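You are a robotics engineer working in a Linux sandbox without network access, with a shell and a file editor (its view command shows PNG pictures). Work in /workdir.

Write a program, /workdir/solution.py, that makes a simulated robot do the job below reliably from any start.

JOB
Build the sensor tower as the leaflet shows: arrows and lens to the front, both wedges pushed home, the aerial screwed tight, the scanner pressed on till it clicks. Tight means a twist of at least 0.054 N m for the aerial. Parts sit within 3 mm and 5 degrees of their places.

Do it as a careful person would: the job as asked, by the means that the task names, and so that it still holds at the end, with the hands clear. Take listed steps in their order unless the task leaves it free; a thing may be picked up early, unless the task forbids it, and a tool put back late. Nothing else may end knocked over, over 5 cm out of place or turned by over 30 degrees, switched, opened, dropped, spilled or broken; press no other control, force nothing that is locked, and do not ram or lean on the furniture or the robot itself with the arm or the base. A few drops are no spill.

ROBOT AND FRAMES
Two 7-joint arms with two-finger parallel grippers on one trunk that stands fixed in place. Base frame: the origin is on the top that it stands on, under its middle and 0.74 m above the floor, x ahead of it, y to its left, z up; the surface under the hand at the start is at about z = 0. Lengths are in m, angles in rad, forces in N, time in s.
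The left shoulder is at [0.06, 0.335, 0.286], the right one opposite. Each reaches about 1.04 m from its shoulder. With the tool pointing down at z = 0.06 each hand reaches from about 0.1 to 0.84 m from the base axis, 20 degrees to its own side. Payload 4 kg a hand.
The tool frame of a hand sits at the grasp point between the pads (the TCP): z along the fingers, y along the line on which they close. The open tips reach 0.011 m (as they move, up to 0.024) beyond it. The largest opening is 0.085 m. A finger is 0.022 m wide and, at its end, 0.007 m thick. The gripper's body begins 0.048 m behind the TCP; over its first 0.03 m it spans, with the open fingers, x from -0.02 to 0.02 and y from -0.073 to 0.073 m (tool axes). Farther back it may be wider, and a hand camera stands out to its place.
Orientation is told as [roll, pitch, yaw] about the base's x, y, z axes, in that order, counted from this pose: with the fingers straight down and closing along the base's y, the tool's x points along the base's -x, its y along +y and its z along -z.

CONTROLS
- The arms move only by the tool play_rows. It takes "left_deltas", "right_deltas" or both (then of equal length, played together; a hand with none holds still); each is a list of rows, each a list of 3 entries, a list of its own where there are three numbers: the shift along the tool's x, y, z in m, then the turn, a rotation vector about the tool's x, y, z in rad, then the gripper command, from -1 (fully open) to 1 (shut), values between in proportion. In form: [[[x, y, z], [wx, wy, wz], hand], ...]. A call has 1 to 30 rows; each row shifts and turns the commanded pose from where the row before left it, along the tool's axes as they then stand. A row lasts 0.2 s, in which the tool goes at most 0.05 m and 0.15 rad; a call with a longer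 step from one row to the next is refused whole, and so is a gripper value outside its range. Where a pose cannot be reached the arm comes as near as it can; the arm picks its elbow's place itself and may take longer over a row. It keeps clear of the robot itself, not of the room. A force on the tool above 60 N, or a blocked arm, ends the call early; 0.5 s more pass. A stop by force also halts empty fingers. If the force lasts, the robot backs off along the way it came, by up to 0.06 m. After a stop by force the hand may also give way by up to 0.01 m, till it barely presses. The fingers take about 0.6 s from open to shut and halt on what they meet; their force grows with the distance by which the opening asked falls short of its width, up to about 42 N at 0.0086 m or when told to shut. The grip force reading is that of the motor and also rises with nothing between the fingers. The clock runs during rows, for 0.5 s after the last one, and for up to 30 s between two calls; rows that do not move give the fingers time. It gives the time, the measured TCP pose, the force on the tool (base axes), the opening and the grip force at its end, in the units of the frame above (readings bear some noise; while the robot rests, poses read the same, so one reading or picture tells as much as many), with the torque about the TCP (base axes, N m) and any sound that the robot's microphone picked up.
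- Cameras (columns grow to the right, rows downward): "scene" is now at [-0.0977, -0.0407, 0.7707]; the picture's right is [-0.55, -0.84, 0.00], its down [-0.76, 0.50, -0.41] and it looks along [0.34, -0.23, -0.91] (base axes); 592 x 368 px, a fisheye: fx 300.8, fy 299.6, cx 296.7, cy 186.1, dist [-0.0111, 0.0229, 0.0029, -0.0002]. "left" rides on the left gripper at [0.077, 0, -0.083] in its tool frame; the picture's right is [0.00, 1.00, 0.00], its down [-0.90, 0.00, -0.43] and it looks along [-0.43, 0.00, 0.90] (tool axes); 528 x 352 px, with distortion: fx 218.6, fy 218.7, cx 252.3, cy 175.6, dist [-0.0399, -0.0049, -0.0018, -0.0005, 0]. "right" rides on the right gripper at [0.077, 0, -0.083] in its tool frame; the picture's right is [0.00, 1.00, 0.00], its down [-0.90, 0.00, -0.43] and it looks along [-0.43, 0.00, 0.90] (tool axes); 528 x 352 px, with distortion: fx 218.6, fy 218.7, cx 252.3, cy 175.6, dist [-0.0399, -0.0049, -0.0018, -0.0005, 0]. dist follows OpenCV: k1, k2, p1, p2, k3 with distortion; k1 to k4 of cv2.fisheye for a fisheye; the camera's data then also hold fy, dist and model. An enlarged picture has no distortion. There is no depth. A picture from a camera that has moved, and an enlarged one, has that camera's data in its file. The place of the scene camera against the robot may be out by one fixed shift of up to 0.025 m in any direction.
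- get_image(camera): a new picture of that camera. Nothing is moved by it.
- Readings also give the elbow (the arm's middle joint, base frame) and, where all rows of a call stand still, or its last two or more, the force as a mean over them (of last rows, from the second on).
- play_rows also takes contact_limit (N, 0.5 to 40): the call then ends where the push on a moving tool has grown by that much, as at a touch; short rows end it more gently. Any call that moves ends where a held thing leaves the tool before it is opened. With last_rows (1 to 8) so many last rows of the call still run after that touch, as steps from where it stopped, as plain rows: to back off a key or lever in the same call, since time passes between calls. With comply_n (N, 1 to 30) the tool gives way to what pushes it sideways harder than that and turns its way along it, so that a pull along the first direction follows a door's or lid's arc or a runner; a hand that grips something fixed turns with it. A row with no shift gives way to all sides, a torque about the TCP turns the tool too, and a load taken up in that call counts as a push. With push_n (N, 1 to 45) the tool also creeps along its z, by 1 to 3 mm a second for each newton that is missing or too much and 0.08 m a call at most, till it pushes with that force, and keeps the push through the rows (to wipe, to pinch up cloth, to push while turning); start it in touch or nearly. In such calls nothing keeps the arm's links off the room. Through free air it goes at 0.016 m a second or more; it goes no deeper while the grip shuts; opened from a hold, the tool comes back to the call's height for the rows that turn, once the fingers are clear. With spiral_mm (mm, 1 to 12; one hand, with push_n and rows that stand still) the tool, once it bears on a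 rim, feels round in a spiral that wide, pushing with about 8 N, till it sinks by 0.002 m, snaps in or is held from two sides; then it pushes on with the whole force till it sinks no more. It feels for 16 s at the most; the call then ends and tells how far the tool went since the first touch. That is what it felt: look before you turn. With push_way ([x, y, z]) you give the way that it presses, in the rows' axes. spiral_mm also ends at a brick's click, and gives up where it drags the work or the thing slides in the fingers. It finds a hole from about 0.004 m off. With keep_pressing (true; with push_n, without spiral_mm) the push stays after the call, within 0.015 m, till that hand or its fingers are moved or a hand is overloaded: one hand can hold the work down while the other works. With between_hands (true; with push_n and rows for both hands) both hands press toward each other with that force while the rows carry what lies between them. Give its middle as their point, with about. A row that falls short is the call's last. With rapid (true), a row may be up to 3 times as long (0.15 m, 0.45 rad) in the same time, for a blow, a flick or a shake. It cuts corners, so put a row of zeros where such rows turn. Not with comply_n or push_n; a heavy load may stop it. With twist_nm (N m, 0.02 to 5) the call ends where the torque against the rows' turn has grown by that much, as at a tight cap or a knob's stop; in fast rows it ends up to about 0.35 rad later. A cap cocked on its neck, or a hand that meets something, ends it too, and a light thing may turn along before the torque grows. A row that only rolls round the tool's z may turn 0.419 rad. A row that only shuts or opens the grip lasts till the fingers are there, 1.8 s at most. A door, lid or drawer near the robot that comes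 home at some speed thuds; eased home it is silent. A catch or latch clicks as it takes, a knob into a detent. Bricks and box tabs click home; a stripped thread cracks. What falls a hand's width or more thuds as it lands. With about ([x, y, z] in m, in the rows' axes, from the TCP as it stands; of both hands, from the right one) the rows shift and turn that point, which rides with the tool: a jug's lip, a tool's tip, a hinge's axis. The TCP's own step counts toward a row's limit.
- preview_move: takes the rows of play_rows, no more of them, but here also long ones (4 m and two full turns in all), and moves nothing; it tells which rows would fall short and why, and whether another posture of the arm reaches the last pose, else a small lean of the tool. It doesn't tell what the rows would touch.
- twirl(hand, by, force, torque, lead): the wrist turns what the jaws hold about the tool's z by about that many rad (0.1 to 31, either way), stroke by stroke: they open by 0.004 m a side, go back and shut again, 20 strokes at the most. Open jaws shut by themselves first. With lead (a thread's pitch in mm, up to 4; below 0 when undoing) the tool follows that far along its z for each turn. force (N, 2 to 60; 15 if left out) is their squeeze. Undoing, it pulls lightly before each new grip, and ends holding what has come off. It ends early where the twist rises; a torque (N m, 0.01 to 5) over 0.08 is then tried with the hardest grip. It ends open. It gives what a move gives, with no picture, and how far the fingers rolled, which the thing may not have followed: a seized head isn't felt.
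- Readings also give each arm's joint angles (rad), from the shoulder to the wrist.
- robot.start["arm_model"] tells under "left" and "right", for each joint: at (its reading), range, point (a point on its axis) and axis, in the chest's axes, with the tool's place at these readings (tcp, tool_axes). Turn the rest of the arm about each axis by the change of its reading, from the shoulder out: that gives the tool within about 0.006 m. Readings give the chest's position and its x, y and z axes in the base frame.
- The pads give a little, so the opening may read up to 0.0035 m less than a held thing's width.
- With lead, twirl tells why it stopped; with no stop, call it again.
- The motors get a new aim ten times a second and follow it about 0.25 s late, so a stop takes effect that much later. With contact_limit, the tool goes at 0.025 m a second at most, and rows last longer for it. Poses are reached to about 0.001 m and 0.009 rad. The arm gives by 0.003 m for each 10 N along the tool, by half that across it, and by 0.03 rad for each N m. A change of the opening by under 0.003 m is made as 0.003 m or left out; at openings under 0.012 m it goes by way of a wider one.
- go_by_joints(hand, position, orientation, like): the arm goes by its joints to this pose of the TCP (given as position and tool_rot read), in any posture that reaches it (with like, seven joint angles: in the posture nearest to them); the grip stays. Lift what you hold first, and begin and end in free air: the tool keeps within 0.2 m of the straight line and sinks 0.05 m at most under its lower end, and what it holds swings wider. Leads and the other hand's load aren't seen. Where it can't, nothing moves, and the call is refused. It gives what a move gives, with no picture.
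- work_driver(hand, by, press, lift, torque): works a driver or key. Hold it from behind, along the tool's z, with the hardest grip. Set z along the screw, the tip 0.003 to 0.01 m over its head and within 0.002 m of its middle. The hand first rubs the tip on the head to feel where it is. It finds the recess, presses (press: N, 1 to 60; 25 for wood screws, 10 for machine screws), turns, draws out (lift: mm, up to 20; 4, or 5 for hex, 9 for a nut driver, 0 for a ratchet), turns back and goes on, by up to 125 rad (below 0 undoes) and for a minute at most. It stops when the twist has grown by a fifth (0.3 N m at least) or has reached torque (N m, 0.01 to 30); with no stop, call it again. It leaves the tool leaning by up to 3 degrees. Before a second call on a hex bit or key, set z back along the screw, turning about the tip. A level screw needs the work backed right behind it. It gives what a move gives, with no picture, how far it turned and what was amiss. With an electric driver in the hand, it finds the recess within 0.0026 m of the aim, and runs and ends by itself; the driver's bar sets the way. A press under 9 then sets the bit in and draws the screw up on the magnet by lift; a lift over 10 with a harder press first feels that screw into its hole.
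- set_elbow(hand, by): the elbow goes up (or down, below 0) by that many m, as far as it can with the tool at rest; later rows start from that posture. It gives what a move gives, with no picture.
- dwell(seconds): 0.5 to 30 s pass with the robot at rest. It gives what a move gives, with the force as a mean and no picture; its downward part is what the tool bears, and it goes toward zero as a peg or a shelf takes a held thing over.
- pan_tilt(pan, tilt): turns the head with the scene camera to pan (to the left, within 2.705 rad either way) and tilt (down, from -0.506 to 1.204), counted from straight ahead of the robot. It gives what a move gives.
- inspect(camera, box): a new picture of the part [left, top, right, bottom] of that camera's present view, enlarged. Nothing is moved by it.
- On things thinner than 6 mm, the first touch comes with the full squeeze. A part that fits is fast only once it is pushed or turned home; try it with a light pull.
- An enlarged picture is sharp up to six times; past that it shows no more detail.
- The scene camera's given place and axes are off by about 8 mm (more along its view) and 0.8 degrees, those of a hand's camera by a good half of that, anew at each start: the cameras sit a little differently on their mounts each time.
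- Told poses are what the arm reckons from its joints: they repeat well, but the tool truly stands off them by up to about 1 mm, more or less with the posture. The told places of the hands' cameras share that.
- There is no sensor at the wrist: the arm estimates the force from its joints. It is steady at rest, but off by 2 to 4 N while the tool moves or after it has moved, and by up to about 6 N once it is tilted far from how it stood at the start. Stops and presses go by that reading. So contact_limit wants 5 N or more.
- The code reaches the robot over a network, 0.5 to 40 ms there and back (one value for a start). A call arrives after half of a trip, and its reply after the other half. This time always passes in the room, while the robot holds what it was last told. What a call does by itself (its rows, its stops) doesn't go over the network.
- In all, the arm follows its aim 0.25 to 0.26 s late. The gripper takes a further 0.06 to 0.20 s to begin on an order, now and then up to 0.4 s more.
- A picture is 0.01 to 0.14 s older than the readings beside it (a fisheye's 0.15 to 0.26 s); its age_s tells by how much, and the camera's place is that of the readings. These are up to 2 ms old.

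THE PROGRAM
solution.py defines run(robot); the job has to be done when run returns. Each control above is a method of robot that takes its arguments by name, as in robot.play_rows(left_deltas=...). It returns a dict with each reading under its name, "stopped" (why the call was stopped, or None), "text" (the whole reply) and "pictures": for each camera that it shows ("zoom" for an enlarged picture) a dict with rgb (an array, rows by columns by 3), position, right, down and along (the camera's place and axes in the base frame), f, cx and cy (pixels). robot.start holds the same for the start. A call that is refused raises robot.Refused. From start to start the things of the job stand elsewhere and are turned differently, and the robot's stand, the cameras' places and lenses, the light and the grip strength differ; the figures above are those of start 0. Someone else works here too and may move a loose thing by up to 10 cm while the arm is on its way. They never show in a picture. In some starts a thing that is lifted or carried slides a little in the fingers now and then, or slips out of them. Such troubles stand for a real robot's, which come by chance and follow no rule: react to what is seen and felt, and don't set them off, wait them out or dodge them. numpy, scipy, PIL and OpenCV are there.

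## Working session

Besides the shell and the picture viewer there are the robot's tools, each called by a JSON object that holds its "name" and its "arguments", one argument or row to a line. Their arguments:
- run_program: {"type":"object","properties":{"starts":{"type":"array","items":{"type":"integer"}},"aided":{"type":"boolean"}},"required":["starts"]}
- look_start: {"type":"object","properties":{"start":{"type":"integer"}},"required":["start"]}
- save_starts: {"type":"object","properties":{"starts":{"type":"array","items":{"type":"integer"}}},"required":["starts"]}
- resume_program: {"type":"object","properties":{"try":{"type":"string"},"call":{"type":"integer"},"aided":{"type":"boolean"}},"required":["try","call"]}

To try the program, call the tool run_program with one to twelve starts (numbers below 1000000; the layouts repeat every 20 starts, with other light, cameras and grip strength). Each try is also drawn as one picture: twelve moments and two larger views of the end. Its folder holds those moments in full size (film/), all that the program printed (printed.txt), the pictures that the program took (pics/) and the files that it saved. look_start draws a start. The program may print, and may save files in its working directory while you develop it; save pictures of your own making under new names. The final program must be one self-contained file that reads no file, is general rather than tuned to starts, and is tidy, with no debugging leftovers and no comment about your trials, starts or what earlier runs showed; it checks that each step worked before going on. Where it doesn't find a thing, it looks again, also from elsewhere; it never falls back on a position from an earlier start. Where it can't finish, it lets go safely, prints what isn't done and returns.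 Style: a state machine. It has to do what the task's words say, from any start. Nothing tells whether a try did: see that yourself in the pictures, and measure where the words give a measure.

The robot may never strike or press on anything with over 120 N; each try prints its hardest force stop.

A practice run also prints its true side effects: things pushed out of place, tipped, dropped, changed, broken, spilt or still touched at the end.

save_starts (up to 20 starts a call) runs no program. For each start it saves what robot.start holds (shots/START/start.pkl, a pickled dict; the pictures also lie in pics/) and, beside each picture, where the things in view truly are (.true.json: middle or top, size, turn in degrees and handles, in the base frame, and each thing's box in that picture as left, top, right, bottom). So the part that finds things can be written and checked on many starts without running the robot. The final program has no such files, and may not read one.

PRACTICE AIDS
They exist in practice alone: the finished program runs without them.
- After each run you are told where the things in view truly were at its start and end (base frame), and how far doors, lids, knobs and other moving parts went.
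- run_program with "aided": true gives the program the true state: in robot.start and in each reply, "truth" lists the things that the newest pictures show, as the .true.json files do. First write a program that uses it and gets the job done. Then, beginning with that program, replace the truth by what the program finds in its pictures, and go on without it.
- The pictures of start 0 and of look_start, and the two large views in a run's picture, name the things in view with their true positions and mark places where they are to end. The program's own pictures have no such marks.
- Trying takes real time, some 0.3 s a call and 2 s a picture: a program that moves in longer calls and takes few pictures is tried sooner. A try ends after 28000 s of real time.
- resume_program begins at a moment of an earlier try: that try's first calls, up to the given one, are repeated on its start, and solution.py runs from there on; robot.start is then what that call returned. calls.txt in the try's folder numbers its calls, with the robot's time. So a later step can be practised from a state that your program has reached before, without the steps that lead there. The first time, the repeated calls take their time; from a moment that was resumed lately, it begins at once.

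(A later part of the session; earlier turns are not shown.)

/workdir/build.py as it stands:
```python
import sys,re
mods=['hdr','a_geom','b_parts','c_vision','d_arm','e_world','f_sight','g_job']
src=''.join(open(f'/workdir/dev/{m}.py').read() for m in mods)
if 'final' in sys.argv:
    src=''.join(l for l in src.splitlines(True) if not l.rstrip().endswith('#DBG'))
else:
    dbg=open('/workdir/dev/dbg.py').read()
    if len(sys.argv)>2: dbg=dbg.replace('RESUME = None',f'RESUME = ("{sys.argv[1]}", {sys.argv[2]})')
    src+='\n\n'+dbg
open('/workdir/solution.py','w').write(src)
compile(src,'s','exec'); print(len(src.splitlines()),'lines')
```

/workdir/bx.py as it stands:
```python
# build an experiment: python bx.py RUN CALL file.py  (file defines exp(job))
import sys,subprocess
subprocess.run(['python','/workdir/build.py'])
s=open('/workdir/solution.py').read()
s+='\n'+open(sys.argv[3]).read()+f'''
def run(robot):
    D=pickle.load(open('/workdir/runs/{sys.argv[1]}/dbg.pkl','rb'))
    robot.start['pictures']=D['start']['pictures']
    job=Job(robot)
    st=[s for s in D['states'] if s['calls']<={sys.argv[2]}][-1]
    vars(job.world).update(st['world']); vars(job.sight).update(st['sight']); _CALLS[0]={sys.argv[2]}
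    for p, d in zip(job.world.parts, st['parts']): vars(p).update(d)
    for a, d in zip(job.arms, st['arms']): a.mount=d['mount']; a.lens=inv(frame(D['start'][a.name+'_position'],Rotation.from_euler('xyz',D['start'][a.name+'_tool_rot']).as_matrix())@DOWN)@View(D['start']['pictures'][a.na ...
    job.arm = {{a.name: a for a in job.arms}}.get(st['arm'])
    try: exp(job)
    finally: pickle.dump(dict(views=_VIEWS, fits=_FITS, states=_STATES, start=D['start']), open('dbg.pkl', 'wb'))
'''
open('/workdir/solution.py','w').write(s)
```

```bash
cd /workdir/dev; cat f_sight.py g_job.py
```

```text
# ---------------------------------------------------------------- finding things
# A score is the likeness of the colours plus the support of the edges, 2 at best.

LIKELY, SURE = 0.9, 1.25


def corners_of(items, margin=0.0):
    return np.vstack([apply(T, shape.corners + margin * np.sign(shape.corners - shape.middle)) for shape, T in items])


def square(x, y, half):
    return np.array([(x + a, y + b, z) for a in (-half, half) for b in (-half, half) for z in (0, 0.03)])


def refit(view, items, T, reach, hiders, play=1.0):
    """Fits the items of a frame that stands near T; gives the score and the frame's pose."""
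    shape, first = items[0]
    centre = shift(*apply(T @ first, shape.middle)[:2])
    slack = [reach, reach, play * 0.5 * MM, play * 0.003, play * 0.003, min(0.3, 2 * reach / shape.radius)]
    fit = view.fit(placed(items, inv(centre) @ T), centre, slack, reach, hiders)
    T = fit.T @ inv(centre) @ T
    return fit.support + view.likeness(placed(items, T), hiders), T


def best(scored):
    return max(scored, key=lambda pair: pair[0], default=(0.0, None))


def right_way_round(view, items, T, hiders):
    """Fits the items near T, also turned about, and keeps the way round that suits best."""
    shape, first = items[0]
    centre = shift(*apply(T @ first, shape.middle))
    yaws = (0, 90, 180, 270) if shape in (CAMERA, BASE) else (0, 180)
    found = [refit(view, items, centre @ turn(z=yaw * DEG) @ inv(centre) @ T, 0.007, hiders) for yaw in yaws]
    if shape in MARKS:
        marks = [view.fit([(MARKS[shape], P @ first)], HERE, [1e-5] * 6, MM, hiders).support for _, P in found]
    else:
        marks = [0.15] + [0] * len(yaws)
    note("   round", [round(s, 2) for s, _ in found], np.round(marks, 2))  #DBG
    return best((score + mark, (score, P)) for (score, P), mark in zip(found, marks))[1]


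class Sight:
    """Keeps the world's poses up to date from the cameras."""

    def __init__(self, link, world):
        self.link, self.world = link, world
        self.head, self.mount = None, HERE
        self.false_leads = []

    def scene(self, points):
        return self.link.enlarge("scene", self.head @ self.mount, self.mount, points)

    def hands(self):
        return [item for arm in self.world.arms for item in hand_at(arm.T, arm.gap)] + [(STANDS, HERE)]

    def room(self):
        """Finds the table and the leaflet on it."""
        world = self.world
        self.link.call("pan_tilt", pan=0.0, tilt=1.204)
        self.head = self.link.enlarge("scene", HERE, HERE, None).told
        view, hiders = self.scene(square(0.3, 0, 0.5)), [(COLUMN, HERE), *self.hands()]
        fits = [view.fit([(TABLE, HERE)], shift(x, y), [0.05, 0.05, 0.01, 0.01, 0.01, 0.01], 0.05, hiders)
                for x in (0.15, 0.21, 0.27, 0.33) for y in (-0.12, -0.04, 0.04, 0.12)]
        table = max(fits, key=lambda fit: fit.support)
        fits = [view.fit([(LEAFLET, HERE)], flat(table.T[0, 3] + x, y, 0, -90 * DEG),
                         [0.03, 0.03, 0.005, 0.005, 0.005, 0.04], 0.04, hiders)
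                for x in (0.24, 0.28) for y in np.arange(-0.24, 0.25, 0.04)]
        leaflet = max(fits, key=lambda fit: fit.support)
        note("room", P6(table.T), round(table.support, 2), P6(leaflet.T), round(leaflet.support, 2))  #DBG
        world.table, world.leaflet = shift(*table.T[:2, 3]), levelled(leaflet.T)

    def seek(self, views, items, rests, yaws, others):
        """The pose on the table at which the items suit any of these pictures best, or None."""
        shape, found = items[0][0], []
        for view in views:
            mask = view.covered(others)
            for guess in view.guesses(items, rests, np.array(yaws) * DEG, self.world.on_table, mask, 4):
                score, T = refit(view, items, guess, max(0.005, shape.radius / 8), others)
                middle = apply(T @ items[0][1], shape.middle)
                known = any(s is shape and np.linalg.norm(middle - at) < 0.015 for s, at in self.false_leads)
                if not known and view.shows(corners_of(placed(items[:1], T))).mean() > 0.7:
                    found.append((score, T))
        score, T = best(found)
        note("   seek", name_of(shape), sorted([round(s, 2) for s, _ in found])[::-1][:5], T is not None and P6(T))  #DBG
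        return T if score > LIKELY else None

    def still_there(self, views, items, T, others):
        if T is None:
            return False
        views = [view for view in views if view.shows(corners_of(placed(items, T))).all()]
        score, seen = best(refit(view, items, T, 0.005, others) for view in views[:2])
        note("   still", name_of(items[0][0]), round(score, 2), seen is not None and O6(T, seen))  #DBG
        return score > SURE and apart(T, seen)[0] < 0.005

    def tower(self, views):
        """Finds the base, with what is built on it, anywhere in these pictures."""
        world = self.world
        if not self.still_there(views, world.tower(), world.base, world.around() + self.hands()):
            others = [(COLUMN, HERE), (LEAFLET, world.leaflet), *self.hands()]
            T = self.seek(views, world.tower(), [HERE], range(0, 360, 10), others)
            if T is None:
                raise Trouble("the base isn't in sight")
            view = self.scene(corners_of([(BASE, T)], 0.02))
            world.base = levelled(right_way_round(view, world.tower(), T, others)[1])

    def survey(self, views, parts):
        """Checks that the holder and these loose parts are where they were, and looks for them if not."""
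        world, hands = self.world, self.hands()
        tower = [(COLUMN, HERE), (LEAFLET, world.leaflet), *placed(world.tower(), world.base), *hands]
        if not self.still_there(views, world.stock(), world.holder, tower):
            T = self.seek(views[:1], world.stock(), [HERE], range(0, 360, 10), tower)
            if T is not None:
                view = self.scene(corners_of(placed(world.stock(), T), 0.02))
                world.set_holder(right_way_round(view, world.stock(), T, tower)[1])
        parts = sorted((part for part in parts if part.berth is None), key=lambda part: -part.shape.radius)
        for part in parts:
            if not self.still_there(views[::-1], [(part.shape, HERE)], part.T, world.things(part) + hands):
                part.T = None
        for part in parts:
            if part.T is None:
                self.look_for(part, views if part.shape.radius > 0.05 else views[1:])

    def look_for(self, part, views):
        rests = part.kind.rests if part.handled else part.kind.rests[:1]
        yaws = [0] if part.kind.round and not part.handled else range(0, 360, 12)
        part.T = self.seek(views, [(part.shape, HERE)], rests, yaws, self.world.things(part) + self.hands())

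    def overview(self):
        """The whole table from the head, then closer pictures that cover it."""
        squares = [(0.28, 0, 0.48)] + [(x, y, 0.2) for x in (0.07, 0.38) for y in (-0.33, 0, 0.33)]
        return [self.scene(square(*each)) for each in squares]

    def calibrate_hand(self, arm, seen):
        """Finds how the camera sits on the hand, and the base's true place, from fits of the base."""
        def misfit(x):
            mount, base = pose(x[:3], x[3:6]), flat(x[6], x[7], 0, x[8])
            rows = [x[:6] / np.repeat([0.003, 0.006], 3)]
            for view, fit in seen:
                spread = np.linalg.inv(fit.weight + np.eye(6)) + np.diag(np.repeat([0.5 * MM, 0.002], 3) ** 2)
                error = offset(base, view.told @ mount @ inv(view.T) @ fit.T)
                rows.append(np.linalg.solve(np.linalg.cholesky(spread), error))
            return np.concatenate(rows)

        base = self.world.base
        x = least_squares(misfit, np.r_[np.zeros(6), base[:2, 3], yaw_of(base)], x_scale=0.001).x
        arm.mount, self.world.base = pose(x[:3], x[3:6]), flat(x[6], x[7], 0, x[8])
        note("mount", arm.name, P6(arm.mount), P6(self.world.base), np.round(misfit(x), 1))  #DBG

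    def calibrate_head(self):
        """Corrects the scene camera's place by the base, whose true place the hands have told."""
        world = self.world
        view = self.scene(corners_of([(BASE, world.base)], 0.04))
        hiders = [(COLUMN, HERE), *self.hands()]
        starts = [shift(x, y) @ world.base for x in (-0.02, 0, 0.02) for y in (-0.02, 0, 0.02)]
        fits = [view.fit(world.tower(), T, [0.03, 0.03, 0.03, 0.01, 0.01, 0.03], 0.015, hiders) for T in starts]
        fit = max(fits, key=lambda fit: fit.support)
        self.mount = inv(self.head) @ world.base @ inv(fit.T) @ view.T
        note("head", P6(self.mount), round(fit.support, 2))  #DBG

    def loose(self, arm, part, first):
        """Measures a loose part from the hand; true if it is about where it was thought to be."""
        world, items = self.world, [(part.shape, HERE)]
        view = arm.look(corners_of([(part.shape, part.T)], 0.02))
        if part.berth is not None and first:
            score, T = refit(view, world.stock(), world.holder, 0.008, self.hands())
            note("   holder", round(score, 2), O6(world.holder, T))  #DBG
            if score > LIKELY:
                world.set_holder(T)
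        hiders = world.things(part) + self.hands()
        if first and part.berth is None and len(part.kind.turns) == 1:
            score, T = right_way_round(view, items, part.T, hiders)
        else:
            score, T = refit(view, items, part.T, 0.007 if first and part.berth is None else 0.003, hiders)
        if part.kind.round and lean_of(T) < 0.1:
            T = frame(T[:3, 3], part.T[:3, :3])
        note("   loose", round(score, 2), O6(part.T, T), P6(T))  #DBG
        if score > LIKELY:
            part.T = T
        return score > LIKELY

    def held(self, arm, part, hold):
        """The pose of the held part in the hand. It is taken to have slid from `hold` only if that shows clearly."""
        view = arm.look(corners_of([(part.shape, arm.T @ hold)], 0.006))
        items, hiders, down = [(part.shape, hold)], hand_at(view.tool, arm.gap), -view.tool[2, :3]

        def fit(fall, pitch, play):
            start = view.tool @ pose(down * fall * MM, (0, pitch * DEG, 0))
            slack = np.array([play[0], 1.5, play[1], 0.2, play[2], 3 if part.shape is ROOF else 0.4])
            found = view.fit(items, start, slack * np.repeat([MM, DEG], 3), 0.003, hiders)
            return view.fit(items, found.T, np.array([30, 10, 30, 0.1, 30, 1]) * 1e-7, MM, hiders)

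        guesses = [(fit(0, 0, (0.15, 0.15, 0.15)), 0.0)]
        if guesses[0][0].support < 0.92:
            guesses += [(fit(fall, 0, (0.3, 2, 0.5)), 0.05) for fall in (0, 3, 6, 9, 12)]
            guesses += [(fit(fall, pitch, (3, 3, 5)), 0.15) for fall in (0, 4, 8) for pitch in (-10, -5, 0, 5, 10)]
            for part_ in (guesses[:1], guesses[1:6], guesses[6:]):  #DBG
                f = max(part_, key=lambda g: g[0].support)[0]  #DBG
                note("      guess", round(f.support, 2), O6(view.tool, f.T))  #DBG
        found = max(guesses, key=lambda guess: guess[0].support - guess[1])[0]
        note("   held", round(found.support, 2), O6(view.tool, found.T))  #DBG
        if found.support < 0.5:
            raise Trouble(f"the {part.name} isn't seen in the hand")
        return inv(view.tool) @ found.T @ hold

    def mates(self, arm, part, hold):
        """Measures the tower; gives the base's pose going by the things that take the part, or None."""
        world = self.world
        view = arm.look(corners_of(placed(world.tower(part.mates), world.base), 0.008))
        hiders = [(part.shape, view.tool @ hold), *self.hands(), *world.around(part)]
        score, T = refit(view, world.tower(skip=part), levelled(world.base), 0.005, hiders)
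        note("   tower", round(score, 2), O6(world.base, T))  #DBG
        if score < LIKELY:
            return None
        world.base = T
        if part.mates == ["base"]:
            return T
        mates, centre = world.tower(part.mates), shift(*part.seat[:3, 3])
        hiders += placed([item for item in world.tower(skip=part) if not any(item[1] is P for _, P in mates)], T)
        slack = [MM, MM, 0.3 * MM, 0.2 * DEG, 0.2 * DEG, DEG]
        fit = view.fit(placed(mates, inv(centre)), T @ centre, slack, 0.002, hiders)
        note("   mates", round(fit.support, 2), O6(T @ centre, fit.T))  #DBG
        return fit.T @ inv(centre)

    def built(self, arm, part):
        """How far a built-in part is from its place, as distance and angle; None if it isn't seen there."""
        world = self.world
        view = arm.look(corners_of(placed(world.tower(), world.base), 0.005))
        score, base = refit(view, world.tower(), levelled(world.base), 0.005, world.around() + self.hands())
        if score > LIKELY:
            world.base = base
        hiders, T = world.things(part) + self.hands(), world.base @ part.spot
        fit = view.fit([(part.shape, HERE)], T, [2 * MM] * 3 + [2 * DEG] * 3, 0.003, hiders)
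        likeness = view.likeness([(part.shape, fit.T)], hiders, band=False)
        note("   built", round(score, 2), round(fit.support, 2), round(likeness, 2), O6(T, fit.T))  #DBG
        return apart(T, fit.T) if fit.support > 0.5 and likeness > 0 else None


# ---------------------------------------------------------------- the job

TOUCH = 7  # the push, in N, that counts as a touch


class Job:
    """The state machine: each state is a method that returns the next state, or None at the end."""

    def __init__(self, robot):
        self.link = Link(robot)
        self.arms = [Arm(self.link, name) for name in ("left", "right")]
        self.world = World(self.arms)
        self.sight = Sight(self.link, self.world)
        self.arm = None  # the arm that isn't parked
        self.part = self.plan = self.tool = self.goal = None
        self.hold = None  # the pose of the part in the tool frame while it is held
        self.tries = collections.Counter()

    def run(self):
        state = self.begin
        state = resumed(self) or state  #DBG
        while state:
            trace_state(self, state)  #DBG
            try:
                state = state()
            except (Trouble, self.link.robot.Refused) as trouble:
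                print(f"{state.__name__}: {trouble}")
                state = None

    # ---- moves that the states share

    def swing(self, arm, q, splits=3):
        try:
            arrived = arm.swing(q)
        except self.link.robot.Refused:
            if not splits:
                raise
            self.swing(arm, (arm.q + q) / 2, splits - 1)
            return self.swing(arm, q, splits - 1)
        if not arrived:
            raise Trouble(f"the arm was stopped: {self.link.reply['stopped']}")

    def travel(self, q):
        load = [] if self.hold is None else [(self.part.shape, self.hold)]
        path = None if q is None else self.world.route(self.arm, q, self.arm.gap, load and self.part, load)
        if path is None:
            raise Trouble("there is no free way")
        for posture in path:
            self.swing(self.arm, posture)

    def use(self, arm):
        """Parks the arm in use unless it is this one."""
        if self.arm and self.arm is not arm:
            self.travel(self.arm.PARKED)
        self.arm = arm

    def ease(self, *legs, limit=TOUCH):
        if not self.arm.glide(*legs, contact_limit=limit):
            raise Trouble(f"the hand was stopped: {self.link.reply['stopped']}")

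    def check_hold(self):
        if abs(self.arm.gap - self.plan.grip.width + MM) > 0.003:
            raise Trouble(f"the {self.part.name} isn't in the fingers")

    def measure(self):
        """Looks at the held part and the tower together, and renews the goal."""
        arm, part, world = self.arm, self.part, self.world
        self.check_hold()
        self.hold = self.sight.held(arm, part, self.hold)
        base = self.sight.mates(arm, part, self.hold)
        if base is None:
            raise Trouble("the tower isn't where it was")
        self.goal = world.seat(part, self.goal.turn, base)

    # ---- the states

    def begin(self):
        for arm in self.arms:
            self.swing(arm, arm.PARKED)
        self.sight.room()
        views = self.sight.overview()
        self.sight.tower(views[:1])
        self.sight.survey(views, [])
        return self.calibrate

    def calibrate(self):
        """Looks at the base from several sides with each hand, to learn how the cameras sit."""
        world = self.world
        for arm in self.arms:
            self.use(arm)
            seen = []
            for q in world.vantages(arm, world.base[:3, 3], 0.3, 3):
                self.travel(q)
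                view = arm.look(corners_of([(BASE, world.base)], 0.03))
                hiders = world.around() + self.sight.hands()
                start = refit(view, world.tower(), world.base, 0.03, hiders, 6)[1]
                fit = view.fit(world.tower(), start, [0.005] * 3 + [0.02] * 3, 0.004, hiders)
                note("   calibrate", round(fit.support, 2), P6(fit.T))  #DBG
                if fit.support > 0.7:
                    seen.append((view, fit))
                    world.base = levelled(fit.T)
            if len(seen) < 2:
                raise Trouble("the base isn't seen from the hand")
            self.sight.calibrate_hand(arm, seen)
        self.use(None)
        self.sight.calibrate_head()
        return self.survey

    def survey(self):
        self.use(None)
        views = self.sight.overview()
        self.sight.tower(views[:1])
        self.sight.survey(views, [part for part in self.world.parts if part.spot is None])
        return self.choose

    def choose(self):
        """Takes the leaflet's next step and plans it."""
        world = self.world
        self.part = part = next((part for part in world.parts if not part.done), None)
        if part is None:
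            return self.finish
        if part.T is None:
            raise Trouble(f"the {part.name} isn't in sight")
        self.plan = next(itertools.chain(world.direct(part, self.arm), world.staged(part, self.arm)), None)
        if self.plan is None:
            raise Trouble(f"there is no way to take the {part.name}")
        self.goal = self.plan.goal
        return self.approach

    def approach(self):
        """Brings the open hand over the part and measures it from there."""
        arm, grip, pick = self.plan[:3]
        part, planned = self.part, self.part.T
        self.use(arm)
        arm.set_gap(grip.width + PICK_SPARE)
        self.travel(self.world.posture(arm, pick.T @ shift(z=-HOVER), pick.swivel))
        if not self.sight.loose(arm, part, True):
            raise Trouble(f"the {part.name} isn't where it was")
        distance, angle = apart(planned, part.T)
        self.tool = part.T @ inv(planned) @ pick.T
        if distance > 0.015 or angle > 15 * DEG or self.world.pick_room(part, self.tool, grip.width) < 0:
            return self.choose
        return self.grasp

    def grasp(self):
        arm, part, nominal = self.arm, self.part, inv(self.tool) @ self.part.T
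        arm.glide((self.tool @ shift(z=-HOVER), 0.01))
        self.ease((self.tool @ shift(z=-0.03), 0.005), (self.tool, 0.003))
        if not self.sight.loose(arm, part, False):
            raise Trouble(f"the {part.name} isn't between the fingers")
        arm.glide((part.T @ inv(nominal), 0.002))
        arm.set_gap(0)
        self.check_hold()
        x, _, z, _, pitch, _ = offset(arm.T, part.T @ inv(nominal))
        self.hold = pose((x, 0, z), (0, pitch, 0)) @ nominal
        part.handled, part.berth = True, None
        self.ease((shift(z=0.04) @ arm.aim, 0.004), limit=15)
        return self.carry

    def carry(self):
        self.check_hold()
        self.travel(self.world.posture(self.arm, self.goal.over @ inv(self.hold), self.plan.place.swivel))
        return self.set_down if self.goal.turn is None else self.lower

    def set_down(self):
        """Puts the part on the table, to be taken anew."""
        arm, part = self.arm, self.part
        self.check_hold()
        self.hold = self.sight.held(arm, part, self.hold)
        tool = self.goal.T @ inv(self.hold)
        arm.glide((shift(z=0.008) @ tool, 0.005), (shift(z=-0.003) @ tool, 0.001), contact_limit=TOUCH)
        part.T = self.goal.T
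        self.let_go()
        return self.choose

    def let_go(self):
        arm = self.arm
        arm.set_gap(self.plan.grip.width + DROP_SPARE)
        self.hold = None
        self.ease((arm.aim @ shift(z=-HOVER), 0.005), limit=12)

    def lower(self):
        """Brings the part from above the tower to just before where it goes in."""
        self.measure()
        self.arm.glide((self.goal.over @ inv(self.hold), 0.005))
        self.ease((self.goal.near @ inv(self.hold), 0.005))
        return self.insert

    def way(self):
        return self.goal.T[:3, :3] @ self.part.kind.way

    def short(self):
        """How far the held part still is from its seat."""
        return (self.goal.T - self.arm.T @ self.hold)[:3, 3] @ self.way()

    def advance(self, limit):
        """Moves the part on towards its seat till it touches, slowly where it may meet something."""
        start, short = self.arm.aim, self.short()
        marks = [(mark + margin, step) for mark in [*self.part.kind.entries, 0.0]
                 for margin, step in ((0.005, 0.004), (-0.003, 0.001))]
        legs = []
        for left, step in marks:
            if left < min([short] + [gone for gone, _ in legs]):
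                legs.append((left, step))
        self.arm.glide(*((shift(*self.way() * (short - left)) @ start, step) for left, step in legs),
                       contact_limit=limit)
        note("   advanced", round(self.short() / MM, 1), O6(self.goal.T, self.arm.T @ self.hold))  #DBG

    def press(self, rows, force, **options):
        self.arm.stand(rows, push_n=force, push_way=(self.way() @ self.arm.T[:3, :3]).tolist(), **options)
        note("   pressed", round(self.short() / MM, 1), O6(self.goal.T, self.arm.T @ self.hold))  #DBG

    def insert(self):
        self.measure()
        self.arm.glide((self.goal.near @ inv(self.hold), 0.002))
        if self.part.shape in (WEDGE, AERIAL, SCANNER):
            raise Trouble("to do")
        for _ in range(3):
            self.advance(10)
            if self.short() > 0.0015:
                self.measure()
            short = self.short()
            if short < 0.0015:
                return self.release
            self.press(3, 10)
            if self.short() > short - 0.002:
                self.press(5, 10, spiral_mm=3)
        raise Trouble(f"the {self.part.name} doesn't go in")

    def release(self):
        part = self.part
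        part.spot, part.T = part.seat @ self.goal.turn, None
        self.let_go()
        off = self.sight.built(self.arm, part)
        part.done = True
        return self.choose

    def finish(self):
        self.use(None)


def run(robot):
    Job(robot).run()
```

```bash
cd /workdir/dev; cat c_vision.py; cat build.py bx.py dbg.py show.py
```

```text
# ---------------------------------------------------------------- vision
# "Items" are lists of (shape, pose). "Hiders" are items that may stand in the way of the view.

# Ranges of log(red/green), log(green/blue) and log(brightness), counted from those of the table top.
COLOURS = {
    "blue": ((-9, 0.1), (-9, -0.36), (-9, 9)),
    "red": ((0.14, 9), (-0.45, 0.08), (-9, 9)),
    "yellow": ((-0.2, 0.36), (0.4, 9), (-9, 9)),
    "cream": ((-0.15, 0.3), (-0.05, 9), (-0.9, 9)),
    "brass": ((0.05, 0.7), (0.22, 9), (-9, 9)),
    "orange": ((0.2, 9), (0.0, 9), (-9, 9)),
    "wood": ((0.09, 0.5), (0.08, 0.55), (-9, 9)),
    "black": ((-0.25, 0.2), (-0.42, 0.2), (-9, -0.65)),
    "white": ((-0.15, 0.12), (-0.3, 0.1), (-0.5, 9)),
    "grey": ((-0.12, 0.06), (-0.25, -0.035), (-0.7, 9)),
}
Fit = collections.namedtuple("Fit", "T weight support")


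def placed(items, T):
    return [(shape, T @ P) for shape, P in items]


def hidden(points, eye, hiders):
    """Which points a hider keeps from the eye."""
    hit = np.zeros(len(points), bool)
    sight = points - eye
    for shape, T in hiders:
        to = apply(T, shape.middle) - eye
        along = np.clip(sight @ to / (sight * sight).sum(1), 0, 1)
        near = ~hit & (np.linalg.norm(sight * along[:, None] - to, axis=1) < shape.radius)
        if near.any():
            back = inv(T)
            hit[near] = shape.blocks(apply(back, points[near]), apply(back, eye))
    return hit


class View:
    """An undistorted picture and the pose of its camera."""

    def __init__(self, picture, mount=HERE):
        self.rgb = np.float32(picture["rgb"])
        axes = np.array([picture["right"], picture["down"], picture["along"]], float).T
        self.told = frame(picture["position"], Rotation.from_matrix(axes).as_matrix())
        self.f, self.centre = picture["f"], np.array([picture["cx"], picture["cy"]])
        self.size = np.array(self.rgb.shape[1::-1])
        self.maps = {}
        self.set_mount(mount)

    def set_mount(self, mount):
        self.T = self.told @ mount
        self.eye = self.T[:3, 3]

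    def local(self, points):
        return (points - self.eye) @ self.T[:3, :3]

    def project(self, points):
        local = self.local(points)
        return self.centre + self.f * local[..., :2] / np.maximum(local[..., 2:], 1e-3)

    def shows(self, points):
        uv = self.project(points)
        return np.all((uv > 3) & (uv < self.size - 4), axis=-1)

    def cast(self, uv, height):
        """The points at this height that these pixels show."""
        rays = np.c_[(uv - self.centre) / self.f, np.ones(len(uv))] @ self.T[:3, :3].T
        return self.eye + rays * (height - self.eye[2]) / np.minimum(rays[:, 2:], -1e-3)

    def scale(self, point):
        """The size of a pixel at this point."""
        return np.linalg.norm(point - self.eye) / self.f

    def tones(self):
        """Two hues and the brightness, counted from those of the table top nearby."""
        log = np.log(cv2.GaussianBlur(self.rgb, (0, 0), 1.0) + 4)
        tones = np.dstack([log[..., 0] - log[..., 1], log[..., 1] - log[..., 2], log.mean(2)])
        usual = np.float32([0.08, 0.15, 4.9])
        pale = tones[np.all(np.abs(tones - usual) < (0.2, 0.2, 0.7), axis=2)]
        pale = np.vstack([pale, np.tile(usual, (500, 1))])
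        tones -= np.median(pale[pale[:, 2] >= np.median(pale[:, 2])], axis=0)
        small = tones[::8, ::8]
        bare = np.float32(np.all(np.abs(small) < (0.08, 0.07, 0.9), axis=2))
        total = cv2.GaussianBlur(np.dstack([small * bare[..., None], bare]), (0, 0), 7)
        return tones - cv2.resize(total[..., :3] / (total[..., 3:] + 0.02), tuple(self.size))

    def colour(self, name):
        """A map from -1 to 1 of where this colour is."""
        if name not in self.maps:
            low, high = np.float32(COLOURS[name]).T
            soft = np.float32([0.04, 0.02 if name == "grey" else 0.05, 0.15])
            self.maps[name] = np.clip((np.minimum(self.tones - low, high - self.tones) / soft).min(2), -1, 1)
        return self.maps[name]

    def covered(self, items):
        """A mask of the pixels that these things take up."""
        mask = np.zeros(self.rgb.shape[:2], np.uint8)
        for shape, T in items:
            for prism in shape.prisms:
                ends = [np.c_[prism.rings[0], np.full(len(prism.rings[0]), z)] for z in (prism.low, prism.high)]
                points = apply(T, np.vstack(ends) @ prism.axes.T)
                if self.local(points)[:, 2].min() > 0.005:
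                    cv2.fillConvexPoly(mask, cv2.convexHull(np.int32(self.project(points))), 1)
        return cv2.dilate(mask, np.ones((5, 5), np.uint8)) > 0

    def edges(self, items, hiders=(), spacing=6):
        """Points on the edges that show, the ways out of the things there, and which are on a silhouette."""
        found = []
        for k, (shape, T) in enumerate(items):
            eye = apply(inv(T), self.eye)
            point, run, out, rim = shape.outline(spacing * self.scale(apply(T, shape.middle)), eye)
            point, run, out = apply(T, point), run @ T[:3, :3].T, out @ T[:3, :3].T
            sight = unit(self.eye - point)
            good = self.shows(point) & (np.abs((run * sight).sum(1)) < 0.96)
            good[good] = ~hidden((point + MM * sight)[good], self.eye, [*items[:k], *items[k + 1:], *hiders])
            found.append((point[good], run[good], out[good], rim[good]))
        return [np.concatenate(column) for column in zip(*found)]

    def steps(self, uv, normal, reach):
        """The places and weights of the four clearest steps of colour across each of these pixels."""
        across = np.arange(-reach - 3, reach + 4, 1.0)
        profile = 0
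        for aside in (-3, -1.5, 0, 1.5, 3):
            at = np.float32((uv + aside * normal[:, ::-1] * (1, -1))[:, None] + across[:, None] * normal[:, None])
            profile += cv2.remap(self.rgb, at[..., 0], at[..., 1], cv2.INTER_LINEAR, None, cv2.BORDER_REPLICATE) / 5
        slope = ndimage.gaussian_filter1d(profile, 1.0, axis=1, order=1)
        level = ndimage.gaussian_filter1d(profile, 2.0, axis=1)
        hue = np.cross(slope, unit(level + 10))
        size = np.sqrt((slope ** 2).sum(2) + 3 * (hue ** 2).sum(2))
        a, b, c = size[:, 2:-4], size[:, 3:-3], size[:, 4:-2]
        contrast = b / (level[:, 3:-3].mean(2) + 30)
        weight = np.where((b > a) & (b >= c), contrast ** 2 / (contrast ** 2 + 0.04 ** 2), 0)
        at = across[3:-3] + np.clip(0.5 * (a - c) / (a - 2 * b + c - 1e-9), -0.5, 0.5)
        best = np.argsort(-weight, axis=1)[:, :4]
        return np.take_along_axis(at, best, 1), np.take_along_axis(weight, best, 1)

    def fit(self, items, start, slack, reach, hiders=()):
        """Moves the items' common frame from `start` till their edges lie on those of the picture.
        `slack` is how far it may be off in each of its six ways; `reach` how far off an edge is looked for."""
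        T, slack = start, np.array(slack)
        weight, support = np.zeros((6, 6)), 0.0
        pixels = max(4.0, reach / self.scale(apply(start @ items[0][1], items[0][0].middle)))
        for span in np.geomspace(pixels, 3, 2 + int(math.log2(pixels / 3))).round():
            point, run, _, rim = self.edges(placed(items, T), hiders)
            if len(point) < 8:
                return Fit(start, np.zeros((6, 6)), 0.0)
            uv, local = self.project(point), self.local(point)
            normal = unit(self.project(point + 1e-4 * run) - uv)[:, ::-1] * (1, -1)
            at, strength = self.steps(uv, normal, span)
            pull = np.c_[normal, -(normal * local[:, :2]).sum(1) / local[:, 2]] * self.f / local[:, 2:]
            pull = pull @ self.T[:3, :3].T @ T[:3, :3]
            J = np.c_[pull, np.cross(apply(inv(T), point), pull)]
            prior, step = np.diag(slack ** -2.0), np.zeros(6)
            for spread in np.geomspace(span / 2, max(0.7, span / 6), 10):
                share = strength * np.exp(-0.5 * ((at - (J @ step)[:, None]) / spread) ** 2)
                total = share.sum(1)
                trust = 0.3 * total / (total + 0.3) * strength.max(1) / spread ** 2
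                weight = J.T @ (J * trust[:, None])
                wish = J.T @ (trust * (share * at).sum(1) / (total + 1e-9))
                step = np.linalg.solve(weight + prior, wish - prior @ offset(start, T))
            T = moved(T, step)
            support = np.average(np.minimum(total / 0.4, 1), weights=(0.3 + rim) * np.linalg.norm(J * slack, axis=1))
        return Fit(T, weight, support)

    def probes(self, items, hiders=()):
        """Groups of (colour, points, weight): the faces that show, and a band round the first item."""
        points, colours = [], []
        for k, (shape, T) in enumerate(items):
            point, normal, colour = shape.skin
            eye = apply(inv(T), self.eye)
            good = (normal * unit(eye - point)).sum(1) > 0.25
            good &= (colour != "grey") | (normal @ T[2, :3] > 0.7)
            point, colour = (point + 0.02 * MM * normal)[good], colour[good]
            good = ~shape.blocks(point, eye)
            good &= ~hidden(apply(T, point), self.eye, [*items[:k], *items[k + 1:], *hiders])
            points.append(apply(T, point[good]))
            colours.append(colour[good])
        points, colours = np.vstack(points), np.concatenate(colours)
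        shape, T = items[0]
        groups = [(name, points[colours == name], 1.0 if name == shape.colour else 0.25)
                  for name in np.unique(colours) if np.sum(colours == name) >= 3]
        eye = apply(inv(T), self.eye)
        point, _, out, rim = shape.outline(shape.radius / 6, eye)
        band = (point + out * (2 * MM + shape.radius / 25))[rim]
        beyond = band + unit(band - eye) * 2 * shape.radius
        band = apply(T, band[~shape.blocks(beyond, eye)])
        return groups + [(shape.colour, band[~hidden(band, self.eye, [*items[1:], *hiders])], -0.7)]

    def rate(self, groups, shifts, mask=None):
        """How well the colours suit the probes, from -1 to 1, at each of these shifts."""
        total = np.zeros(len(shifts))
        for name, points, weight in groups:
            points = points[::1 + len(points) // 120]
            if len(points):
                uv = np.float32(self.project(points + shifts[:, None]))
                found = self.colour(name) if mask is None else np.where(mask, np.float32(0), self.colour(name))
                total += weight * cv2.remap(found, uv[..., 0], uv[..., 1], cv2.INTER_LINEAR).mean(1)
        return total / sum(abs(weight) for _, _, weight in groups)

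    def likeness(self, items, hiders=(), band=True):
        """How well the picture's colours suit the items where they stand, from -1 to 1."""
        groups = [(name, points[self.shows(points)], weight) for name, points, weight in self.probes(items, hiders)]
        groups = [group for group in groups if len(group[1]) >= 3 and (band or group[2] > 0)]
        return self.rate(groups, np.zeros((1, 3)))[0] if any(group[2] > 0 for group in groups) else 0.0

    def guesses(self, items, rests, yaws, allowed, mask, count):
        """The likeliest poses of the items, going by colour alone. `rests` are the ways they may lie."""
        shape = items[0][0]
        marked = np.uint8((self.colour(shape.colour) > 0) & ~mask)
        marked = cv2.morphologyEx(marked, cv2.MORPH_OPEN, np.ones((3, 3), np.uint8))
        uv = np.argwhere(marked)[:, ::-1]
        pitch = min(max(2.5 * MM, shape.radius / 12), 8 * MM)
        rated = []
        for rest in rests:
            middle = apply(rest, shape.middle)
            spots = self.cast(uv, middle[2])[:, :2]
            spots = np.unique(np.round(spots[allowed(spots)] / pitch), axis=0)
            for group in patches(spots, int(shape.radius / 2 / pitch), (0.25 * shape.radius / pitch) ** 2):
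                shifts = np.c_[(group - group.mean(0)) * pitch, np.zeros(len(group))]
                for yaw in yaws:
                    T = flat(*group.mean(0) * pitch, 0, yaw) @ shift(*-middle[:2]) @ rest
                    score = self.rate(self.probes(placed(items, T)), shifts, mask)
                    rated.append((score.max(), shift(*shifts[score.argmax()]) @ T))
        best = []
        for score, T in sorted(rated, key=lambda pair: -pair[0]):
            if len(best) == count or score < 0.1:
                break
            if all(gap > shape.radius / 2 or angle > 25 * DEG for gap, angle in (apart(T, B) for B in best)):
                best.append(T)
        return best


def patches(cells, margin, least):
    """Splits grid cells into connected patches, each grown by a margin; small ones are left out."""
    if not len(cells):
        return []
    corner = cells.min(0) - margin - 1
    cells = np.int32(cells - corner)
    grid = np.zeros(cells.max(0) + margin + 2, bool)
    grid[tuple(cells.T)] = True
    labels, count = ndimage.label(ndimage.binary_dilation(grid, iterations=margin))
    sizes = ndimage.sum_labels(grid, labels, range(1, count + 1))
    found = [np.argwhere(labels == k + 1) + corner for k in np.argsort(-sizes)[:8] if sizes[k] >= least]
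    return [patch[::1 + len(patch) // 4000] for patch in found]
def draw(view, items, hiders=(), scale=2, gain=1.5):
    im = np.uint8(np.clip(255 * (view.rgb[..., ::-1] / 255) ** (1 / gain), 0, 255))
    im = cv2.resize(im, None, fx=scale, fy=scale, interpolation=cv2.INTER_CUBIC)
    if items:
        point,_,_,rim = view.edges(items, hiders, 5)
        for (u, v), r in zip(view.project(point), rim):
            cv2.circle(im, (int(((u + .5) * scale - .5) * 16), int(((v + .5) * scale - .5) * 16)), 14, (0, 255, 0) if r else (0, 0, 255), -1, cv2.LINE_AA, 4)
    return im
def tile(ims,cols,fx=1,out='m.png'):
    h=max(i.shape[0] for i in ims); w=max(i.shape[1] for i in ims)
    ims=[cv2.copyMakeBorder(i,0,h-i.shape[0],0,w-i.shape[1],0) for i in ims]; ims+=[ims[0]*0]*(-len(ims)%cols)
    cv2.imwrite(out,cv2.resize(np.vstack([np.hstack(ims[i:i+cols]) for i in range(0,len(ims),cols)]),None,fx=fx,fy=fx,interpolation=cv2.INTER_AREA))
def P6(T): return np.round(np.r_[T[:3,3]*1e3,Rotation.from_matrix(T[:3,:3]).as_euler('xyz',degrees=True)],1)
def O6(A,B):
    o=offset(A,B); return np.round(np.r_[o[:3]*1e3,o[3:]/DEG],2)
np.set_printoptions(suppress=True,precision=2,linewidth=170)
import pickle, os, time
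_LOG = []; _VIEWS = []; _FITS = []; _STATES = []; _CALLS = [0]
_NAMES = {id(v): k for k, v in list(globals().items()) if isinstance(v, Shape)}
_NAMES.update({id(v): 'MARKS[%s]' % _NAMES[id(k)] for k, v in MARKS.items()})
_fingers = fingers
def fingers(gap_mm):
    s = _fingers(gap_mm); _NAMES[id(s)] = 'fingers(%d)' % gap_mm; return s
def name_of(shape): return _NAMES.get(id(shape), '?')
def note(*a):
    line = ' '.join(str(x) for x in a).replace('np.float64', '').replace('np.float32', '')
    if _LOG is not None and os.environ.get('OFFLINE'): print(line)
    else: open('notes.txt', 'a').write(line + '\n')
def trace_call(link, control, args):
    _CALLS[0] += 1; r = link.reply
    h = args.get('hand') or ('left' if 'left_deltas' in args else 'right')
    rows = args.get(h + '_deltas')
    extra = {k: v for k, v in args.items() if k not in ('hand', 'position', 'orientation', 'like') and 'deltas' not in k}
    known = ('t:', 'left_', 'right_', 'chest', 'head pan', 'truth', 'left joints', 'right joints')
    other = [l[:110] for l in r['text'].split('\n') if not l.startswith(known)]
    keys = [(k, r[k]) for k in r if not k.startswith(('left_', 'right_', 'chest', 'head pan', 'truth', 'text', 'pictures', 'stopped', 'left joints', 'right joints')) and k != 't']
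    note(f"      #{_CALLS[0]} t={r['t']} {control} {h} {len(rows) if rows else ''} {extra or ''} p={np.round(np.array(r[h+'_position'])*1e3,1)} F={r[h+'_ft_force']} gap={r[h+'_finger_gap']} gf={r[h+'_grip_force']}", other or '', keys or '', list(r.get('pictures', {})) or '')
def trace_view(link, camera, view):
    _CALLS[0] += 1; view.number = _CALLS[0]
    _VIEWS.append(dict(n=view.number, camera=camera, told=view.told, T=view.T, f=view.f, centre=view.centre, rgb=np.uint8(view.rgb), read={k: v for k, v in link.reply.items() if k not in ('pictures', 'text', 'arm_model')}))
    note(f"      #{_CALLS[0]} view {camera} f={view.f:.0f}")
_fit = View.fit
def _traced(self, items, start, slack, reach, hiders=()):
    fit = _fit(self, items, start, slack, reach, hiders)
    nm = lambda its: [(name_of(s), T) for s, T in its]
    _FITS.append(dict(n=getattr(self, 'number', 0), items=nm(items), start=start, slack=slack, reach=reach, hiders=nm(hiders), T=fit.T, support=fit.support))
    return fit
View.fit = _traced
def _snapshot(job):
    w = job.world
    return dict(calls=_CALLS[0], world={k: getattr(w, k) for k in ('table', 'leaflet', 'holder', 'base')},
                parts=[{k: v for k, v in vars(p).items() if k not in ('kind', 'shape', 'seat', 'mates')} for p in w.parts],
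                arms=[dict(aim=a.aim, mount=a.mount, grip=a.grip, lens=a.lens) for a in job.arms], arm=job.arm and job.arm.name,
                sight=dict(head=job.sight.head, mount=job.sight.mount))
def trace_state(job, state):
    note(f"== {state.__name__} {job.part and job.part.name} call {_CALLS[0]} t={job.link.reply['t']}")
    if state.__name__ == 'choose': _STATES.append(_snapshot(job))
def resumed(job):
    if not RESUME: return None
    s = [s for s in pickle.load(open(f'/workdir/runs/{RESUME[0]}/dbg.pkl', 'rb'))['states'] if s['calls'] == RESUME[1]][-1]
    vars(job.world).update(s['world']); vars(job.sight).update(s['sight']); _CALLS[0] = s['calls']
    for p, d in zip(job.world.parts, s['parts']): vars(p).update(d)
    for a, d in zip(job.arms, s['arms']): vars(a).update(d)
    job.arm = {a.name: a for a in job.arms}.get(s['arm'])
    return job.choose
RESUME = None
_run = run
def run(robot):
    first = dict(robot.start)
    if RESUME:
        first = pickle.load(open(f'/workdir/runs/{RESUME[0]}/dbg.pkl', 'rb'))['start']
        for k in ('arm_model', 'pictures'): robot.start[k] = first[k]
    t = time.process_time()
    try: _run(robot)
    finally:
        pickle.dump(dict(views=_VIEWS, fits=_FITS, states=_STATES, start=first), open('dbg.pkl', 'wb'))
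        print('calls', _CALLS[0], 'cpu %.0f' % (time.process_time() - t))cat: build.py: No such file or directory
cat: bx.py: No such file or directory
cat: show.py: No such file or directory
```

```bash
cd /workdir; ls; cat build.py; echo ------; cat bx.py; echo -----; cat show.py; echo ----; cat dev/x3.py dev/x4.py; ls runs
```

```text
build.py
bx.py
cal0.pkl
dev
m.png
m2.png
mont.py
pics
runs
shots
show.py
solution.py
start0
t1.py
t10.py
t11.py
t2.py
t3.py
t4.py
t5.py
t6.py
t7.py
t8.py
t9.py
tab.py
th.py
import sys,re
mods=['hdr','a_geom','b_parts','c_vision','d_arm','e_world','f_sight','g_job']
src=''.join(open(f'/workdir/dev/{m}.py').read() for m in mods)
if 'final' in sys.argv:
    src=''.join(l for l in src.splitlines(True) if not l.rstrip().endswith('#DBG'))
else:
    dbg=open('/workdir/dev/dbg.py').read()
    if len(sys.argv)>2: dbg=dbg.replace('RESUME = None',f'RESUME = ("{sys.argv[1]}", {sys.argv[2]})')
    src+='\n\n'+dbg
open('/workdir/solution.py','w').write(src)
compile(src,'s','exec'); print(len(src.splitlines()),'lines')
------
# build an experiment: python bx.py RUN CALL file.py  (file defines exp(job))
import sys,subprocess
subprocess.run(['python','/workdir/build.py'])
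s=open('/workdir/solution.py').read()
s+='\n'+open(sys.argv[3]).read()+f'''
def run(robot):
    D=pickle.load(open('/workdir/runs/{sys.argv[1]}/dbg.pkl','rb'))
    robot.start['pictures']=D['start']['pictures']
    job=Job(robot)
    st=[s for s in D['states'] if s['calls']<={sys.argv[2]}][-1]
    vars(job.world).update(st['world']); vars(job.sight).update(st['sight']); _CALLS[0]={sys.argv[2]}
    for p, d in zip(job.world.parts, st['parts']): vars(p).update(d)
    for a, d in zip(job.arms, st['arms']): a.mount=d['mount']; a.lens=inv(frame(D['start'][a.name+'_position'],Rotation.from_euler('xyz',D['start'][a.name+'_tool_rot']).as_matrix())@DOWN)@View(D['start']['pictures'][a.name]).told
    job.arm = {{a.name: a for a in job.arms}}.get(st['arm'])
    try: exp(job)
    finally: pickle.dump(dict(views=_VIEWS, fits=_FITS, states=_STATES, start=D['start']), open('dbg.pkl', 'wb'))
'''
open('/workdir/solution.py','w').write(s)
-----
# usage: show.py RUN view[:k,k] ...   draws the last (or given) fits on these views
import sys,os,pickle
os.environ['OFFLINE']='1'
def load_code():
    for f in ['hdr','a_geom','b_parts','c_vision','d_arm','e_world','f_sight','g_job','dbg']: exec(open(f'/workdir/dev/{f}.py').read(),globals())
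load_code()
import glob
def load(run):
    return pickle.load(open(glob.glob(f'/workdir/runs/{run}*/dbg.pkl')[0],'rb'))
def view_of(D,n):
    v=[v for v in D['views'] if v['n']==n][0]; R=v['told']
    w=View(dict(rgb=v['rgb'],right=R[:3,0],down=R[:3,1],along=R[:3,2],position=R[:3,3],f=v['f'],cx=v['centre'][0],cy=v['centre'][1]),inv(R)@v['T']); w.read=v['read']; return w
def its(l): return [(eval(n),T) for n,T in l]
if __name__=='__main__':
    D=load(sys.argv[1]); ims=[]; args=sys.argv[2:]; fx=1; cols=2
    for a in args:
        if a[0]=='x': fx=float(a[1:]); continue
        if a[0]=='c': cols=int(a[1:]); continue
        n,_,ks=a.partition(':'); n=int(n); v=view_of(D,n); F=[f for f in D['fits'] if f['n']==n]
        if ks=='-': F=[]
        elif ks: F=[F[int(k)] for k in ks.split(',')]
        else:
            b={}
            for f in F:
                k=tuple(x for x,_ in f['items'])
                if k not in b or f['support']>b[k]['support']: b[k]=f
            F=list(b.values())
        im=draw(v,[])
        for f in F:
            p,_,_,rim=v.edges(placed(its(f['items']),f['T']),its(f['hiders']),5)
            for (x,y),r in zip(v.project(p),rim): cv2.circle(im,(int(((x+.5)*2-.5)*16),int(((y+.5)*2-.5)*16)),16,(0,255,0) if r else (0,0,255),-1,cv2.LINE_AA,4)
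        cv2.putText(im,str(n),(10,40),0,1.2,(0,255,255),2); ims.append(im)
    tile(ims,min(cols,len(ims)),fx*.75,'/workdir/m.png')
def strip(D,n,fits,half=70,scale=3):
    """narrow crops round the held part, raw and with the given fits"""
    v=view_of(D,n); out=[]
    for f in [None]+fits:
        im=draw(v,[],scale=scale,gain=2.0)
        if f:
            p,_,_,rim=v.edges(placed(its(f['items']),f['T']),its(f['hiders']),3)
            for (x,y),r in zip(v.project(p),rim): cv2.circle(im,(int(((x+.5)*scale-.5)*16),int(((y+.5)*scale-.5)*16)),16,(0,255,0) if r else (0,0,255),-1,cv2.LINE_AA,4)
        c=im.shape[1]//2; out.append(im[:,c-half:c+half].copy()); cv2.putText(out[-1],str(n),(5,30),0,.8,(0,255,255),2)
    return out
----
def exp(job):
    w=job.world; a=job.arm=max(job.arms,key=lambda a:a.reading("grip_force")); R=job.link.robot
    o=job.arms[a is job.arms[0]]
    job.part=p=w.parts[7]; p.T=None
    g=[g for g in p.kind.grips if lean_of(g.T@DOWN)<.01]
    g=min(g,key=lambda g:apart(w.base@p.seat@g.T,a.T)[1])
    job.plan=Plan(a,g,None,None,None); job.hold=inv(g.T); job.goal=w.seat(p,HERE,w.base)
    p.spot=p.seat
    job.sight.scene(apply(w.leaflet,[(0,20,0),(-.1,.0,.0),(-.1,-.21,0),(0,0,.14),(0,-.21,.14)][1:]))
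    job.let_go(); job.sight.built(a,p)
    def side():
        T=w.base@p.seat
        for yaw in (90,-90):
            X=T@turn(z=yaw*DEG)@turn(y=-45*DEG)@DOWN
            X=shift(*apply(T,(-.005,0,.012))-apply(X@a.lens,(0,0,.2)))@X
            q=w.posture(a,X)
            if q is not None and w.hand_room([X],[a.gap])>.02:
                job.travel(q); a.look(corners_of([(WEDGE,T)],0.015)); return
    side()
    T=w.base@p.seat@shift(0.0047,0,0.0175)
    tools=[T@turn(z=y*DEG)@DOWN@shift(z=0.0055-protrusion(.0265)) for y in (90,-90)]
    st=[s for s in w.stops(a,[[t,t@shift(z=-.05)] for t in tools]) if s][0]
    a.set_gap(0.0385)
    job.travel(w.posture(a,st.T@shift(z=-.05)))
    job.sight.built(a,p)
    T=w.base@p.seat@shift(0.0047,0,0.0175)
    tool=min([T@turn(z=y*DEG)@DOWN@shift(z=0.0055-protrusion(.0265)) for y in (90,-90)],key=lambda t:apart(t,a.T)[1])
    a.glide((tool@shift(z=-.05),.005)); job.ease((tool,.003))
    a.look(corners_of([(WEDGE,T)],0.015))
    for gp in (0.030,0.027,0.024,0):
        a.set_gap(gp)
    a.look(corners_of([(WEDGE,T)],0.015))
    a.set_gap(0.0385); job.ease((tool@shift(z=-.06),.005))
    job.sight.built(a,p); side()
def exp(job):
    w=job.world; a=job.arm=job.arms[0]; R=job.link.robot
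    job.part=p=w.parts[7]; p.T=None; p.spot=p.seat
    if a.gap>.02:
        job.sight.built(a,p)
        g=[g for g in p.kind.grips if lean_of(g.T@DOWN)<.01]
        g=min(g,key=lambda g:w.base[:3,:3].dot((p.seat@g.T)[:3,0]).dot([-1,0,0]))
        tool=w.base@shift(z=.001)@p.seat@g.T
        a.set_gap(.022)
        job.travel(w.posture(a,tool@shift(z=-.05))); job.ease((tool,.003)); a.set_gap(0)
    out=(w.base@p.seat)[:3,0]
    for k in range(4):
        a.glide((shift(*out*.003)@a.aim,.001))
        a.look(corners_of([(ROOF,w.base@shift(z=.086))],0.0))
    a.set_gap(.022); a.glide((a.aim@shift(z=-.05),.005)); a.look(corners_of([(ROOF,w.base@shift(z=.086))],0.0))
002_start1
003_start1
004_start1
005_start1
006_start0
007_start0
008_start0
008_start16
008_start2
008_start3
009_start0
010_start0
011_start0
012_start0
012_start1
012_start2
012_start3
013_start1
014_start0
015_start0
016_start0
017_start0
018_start0
```

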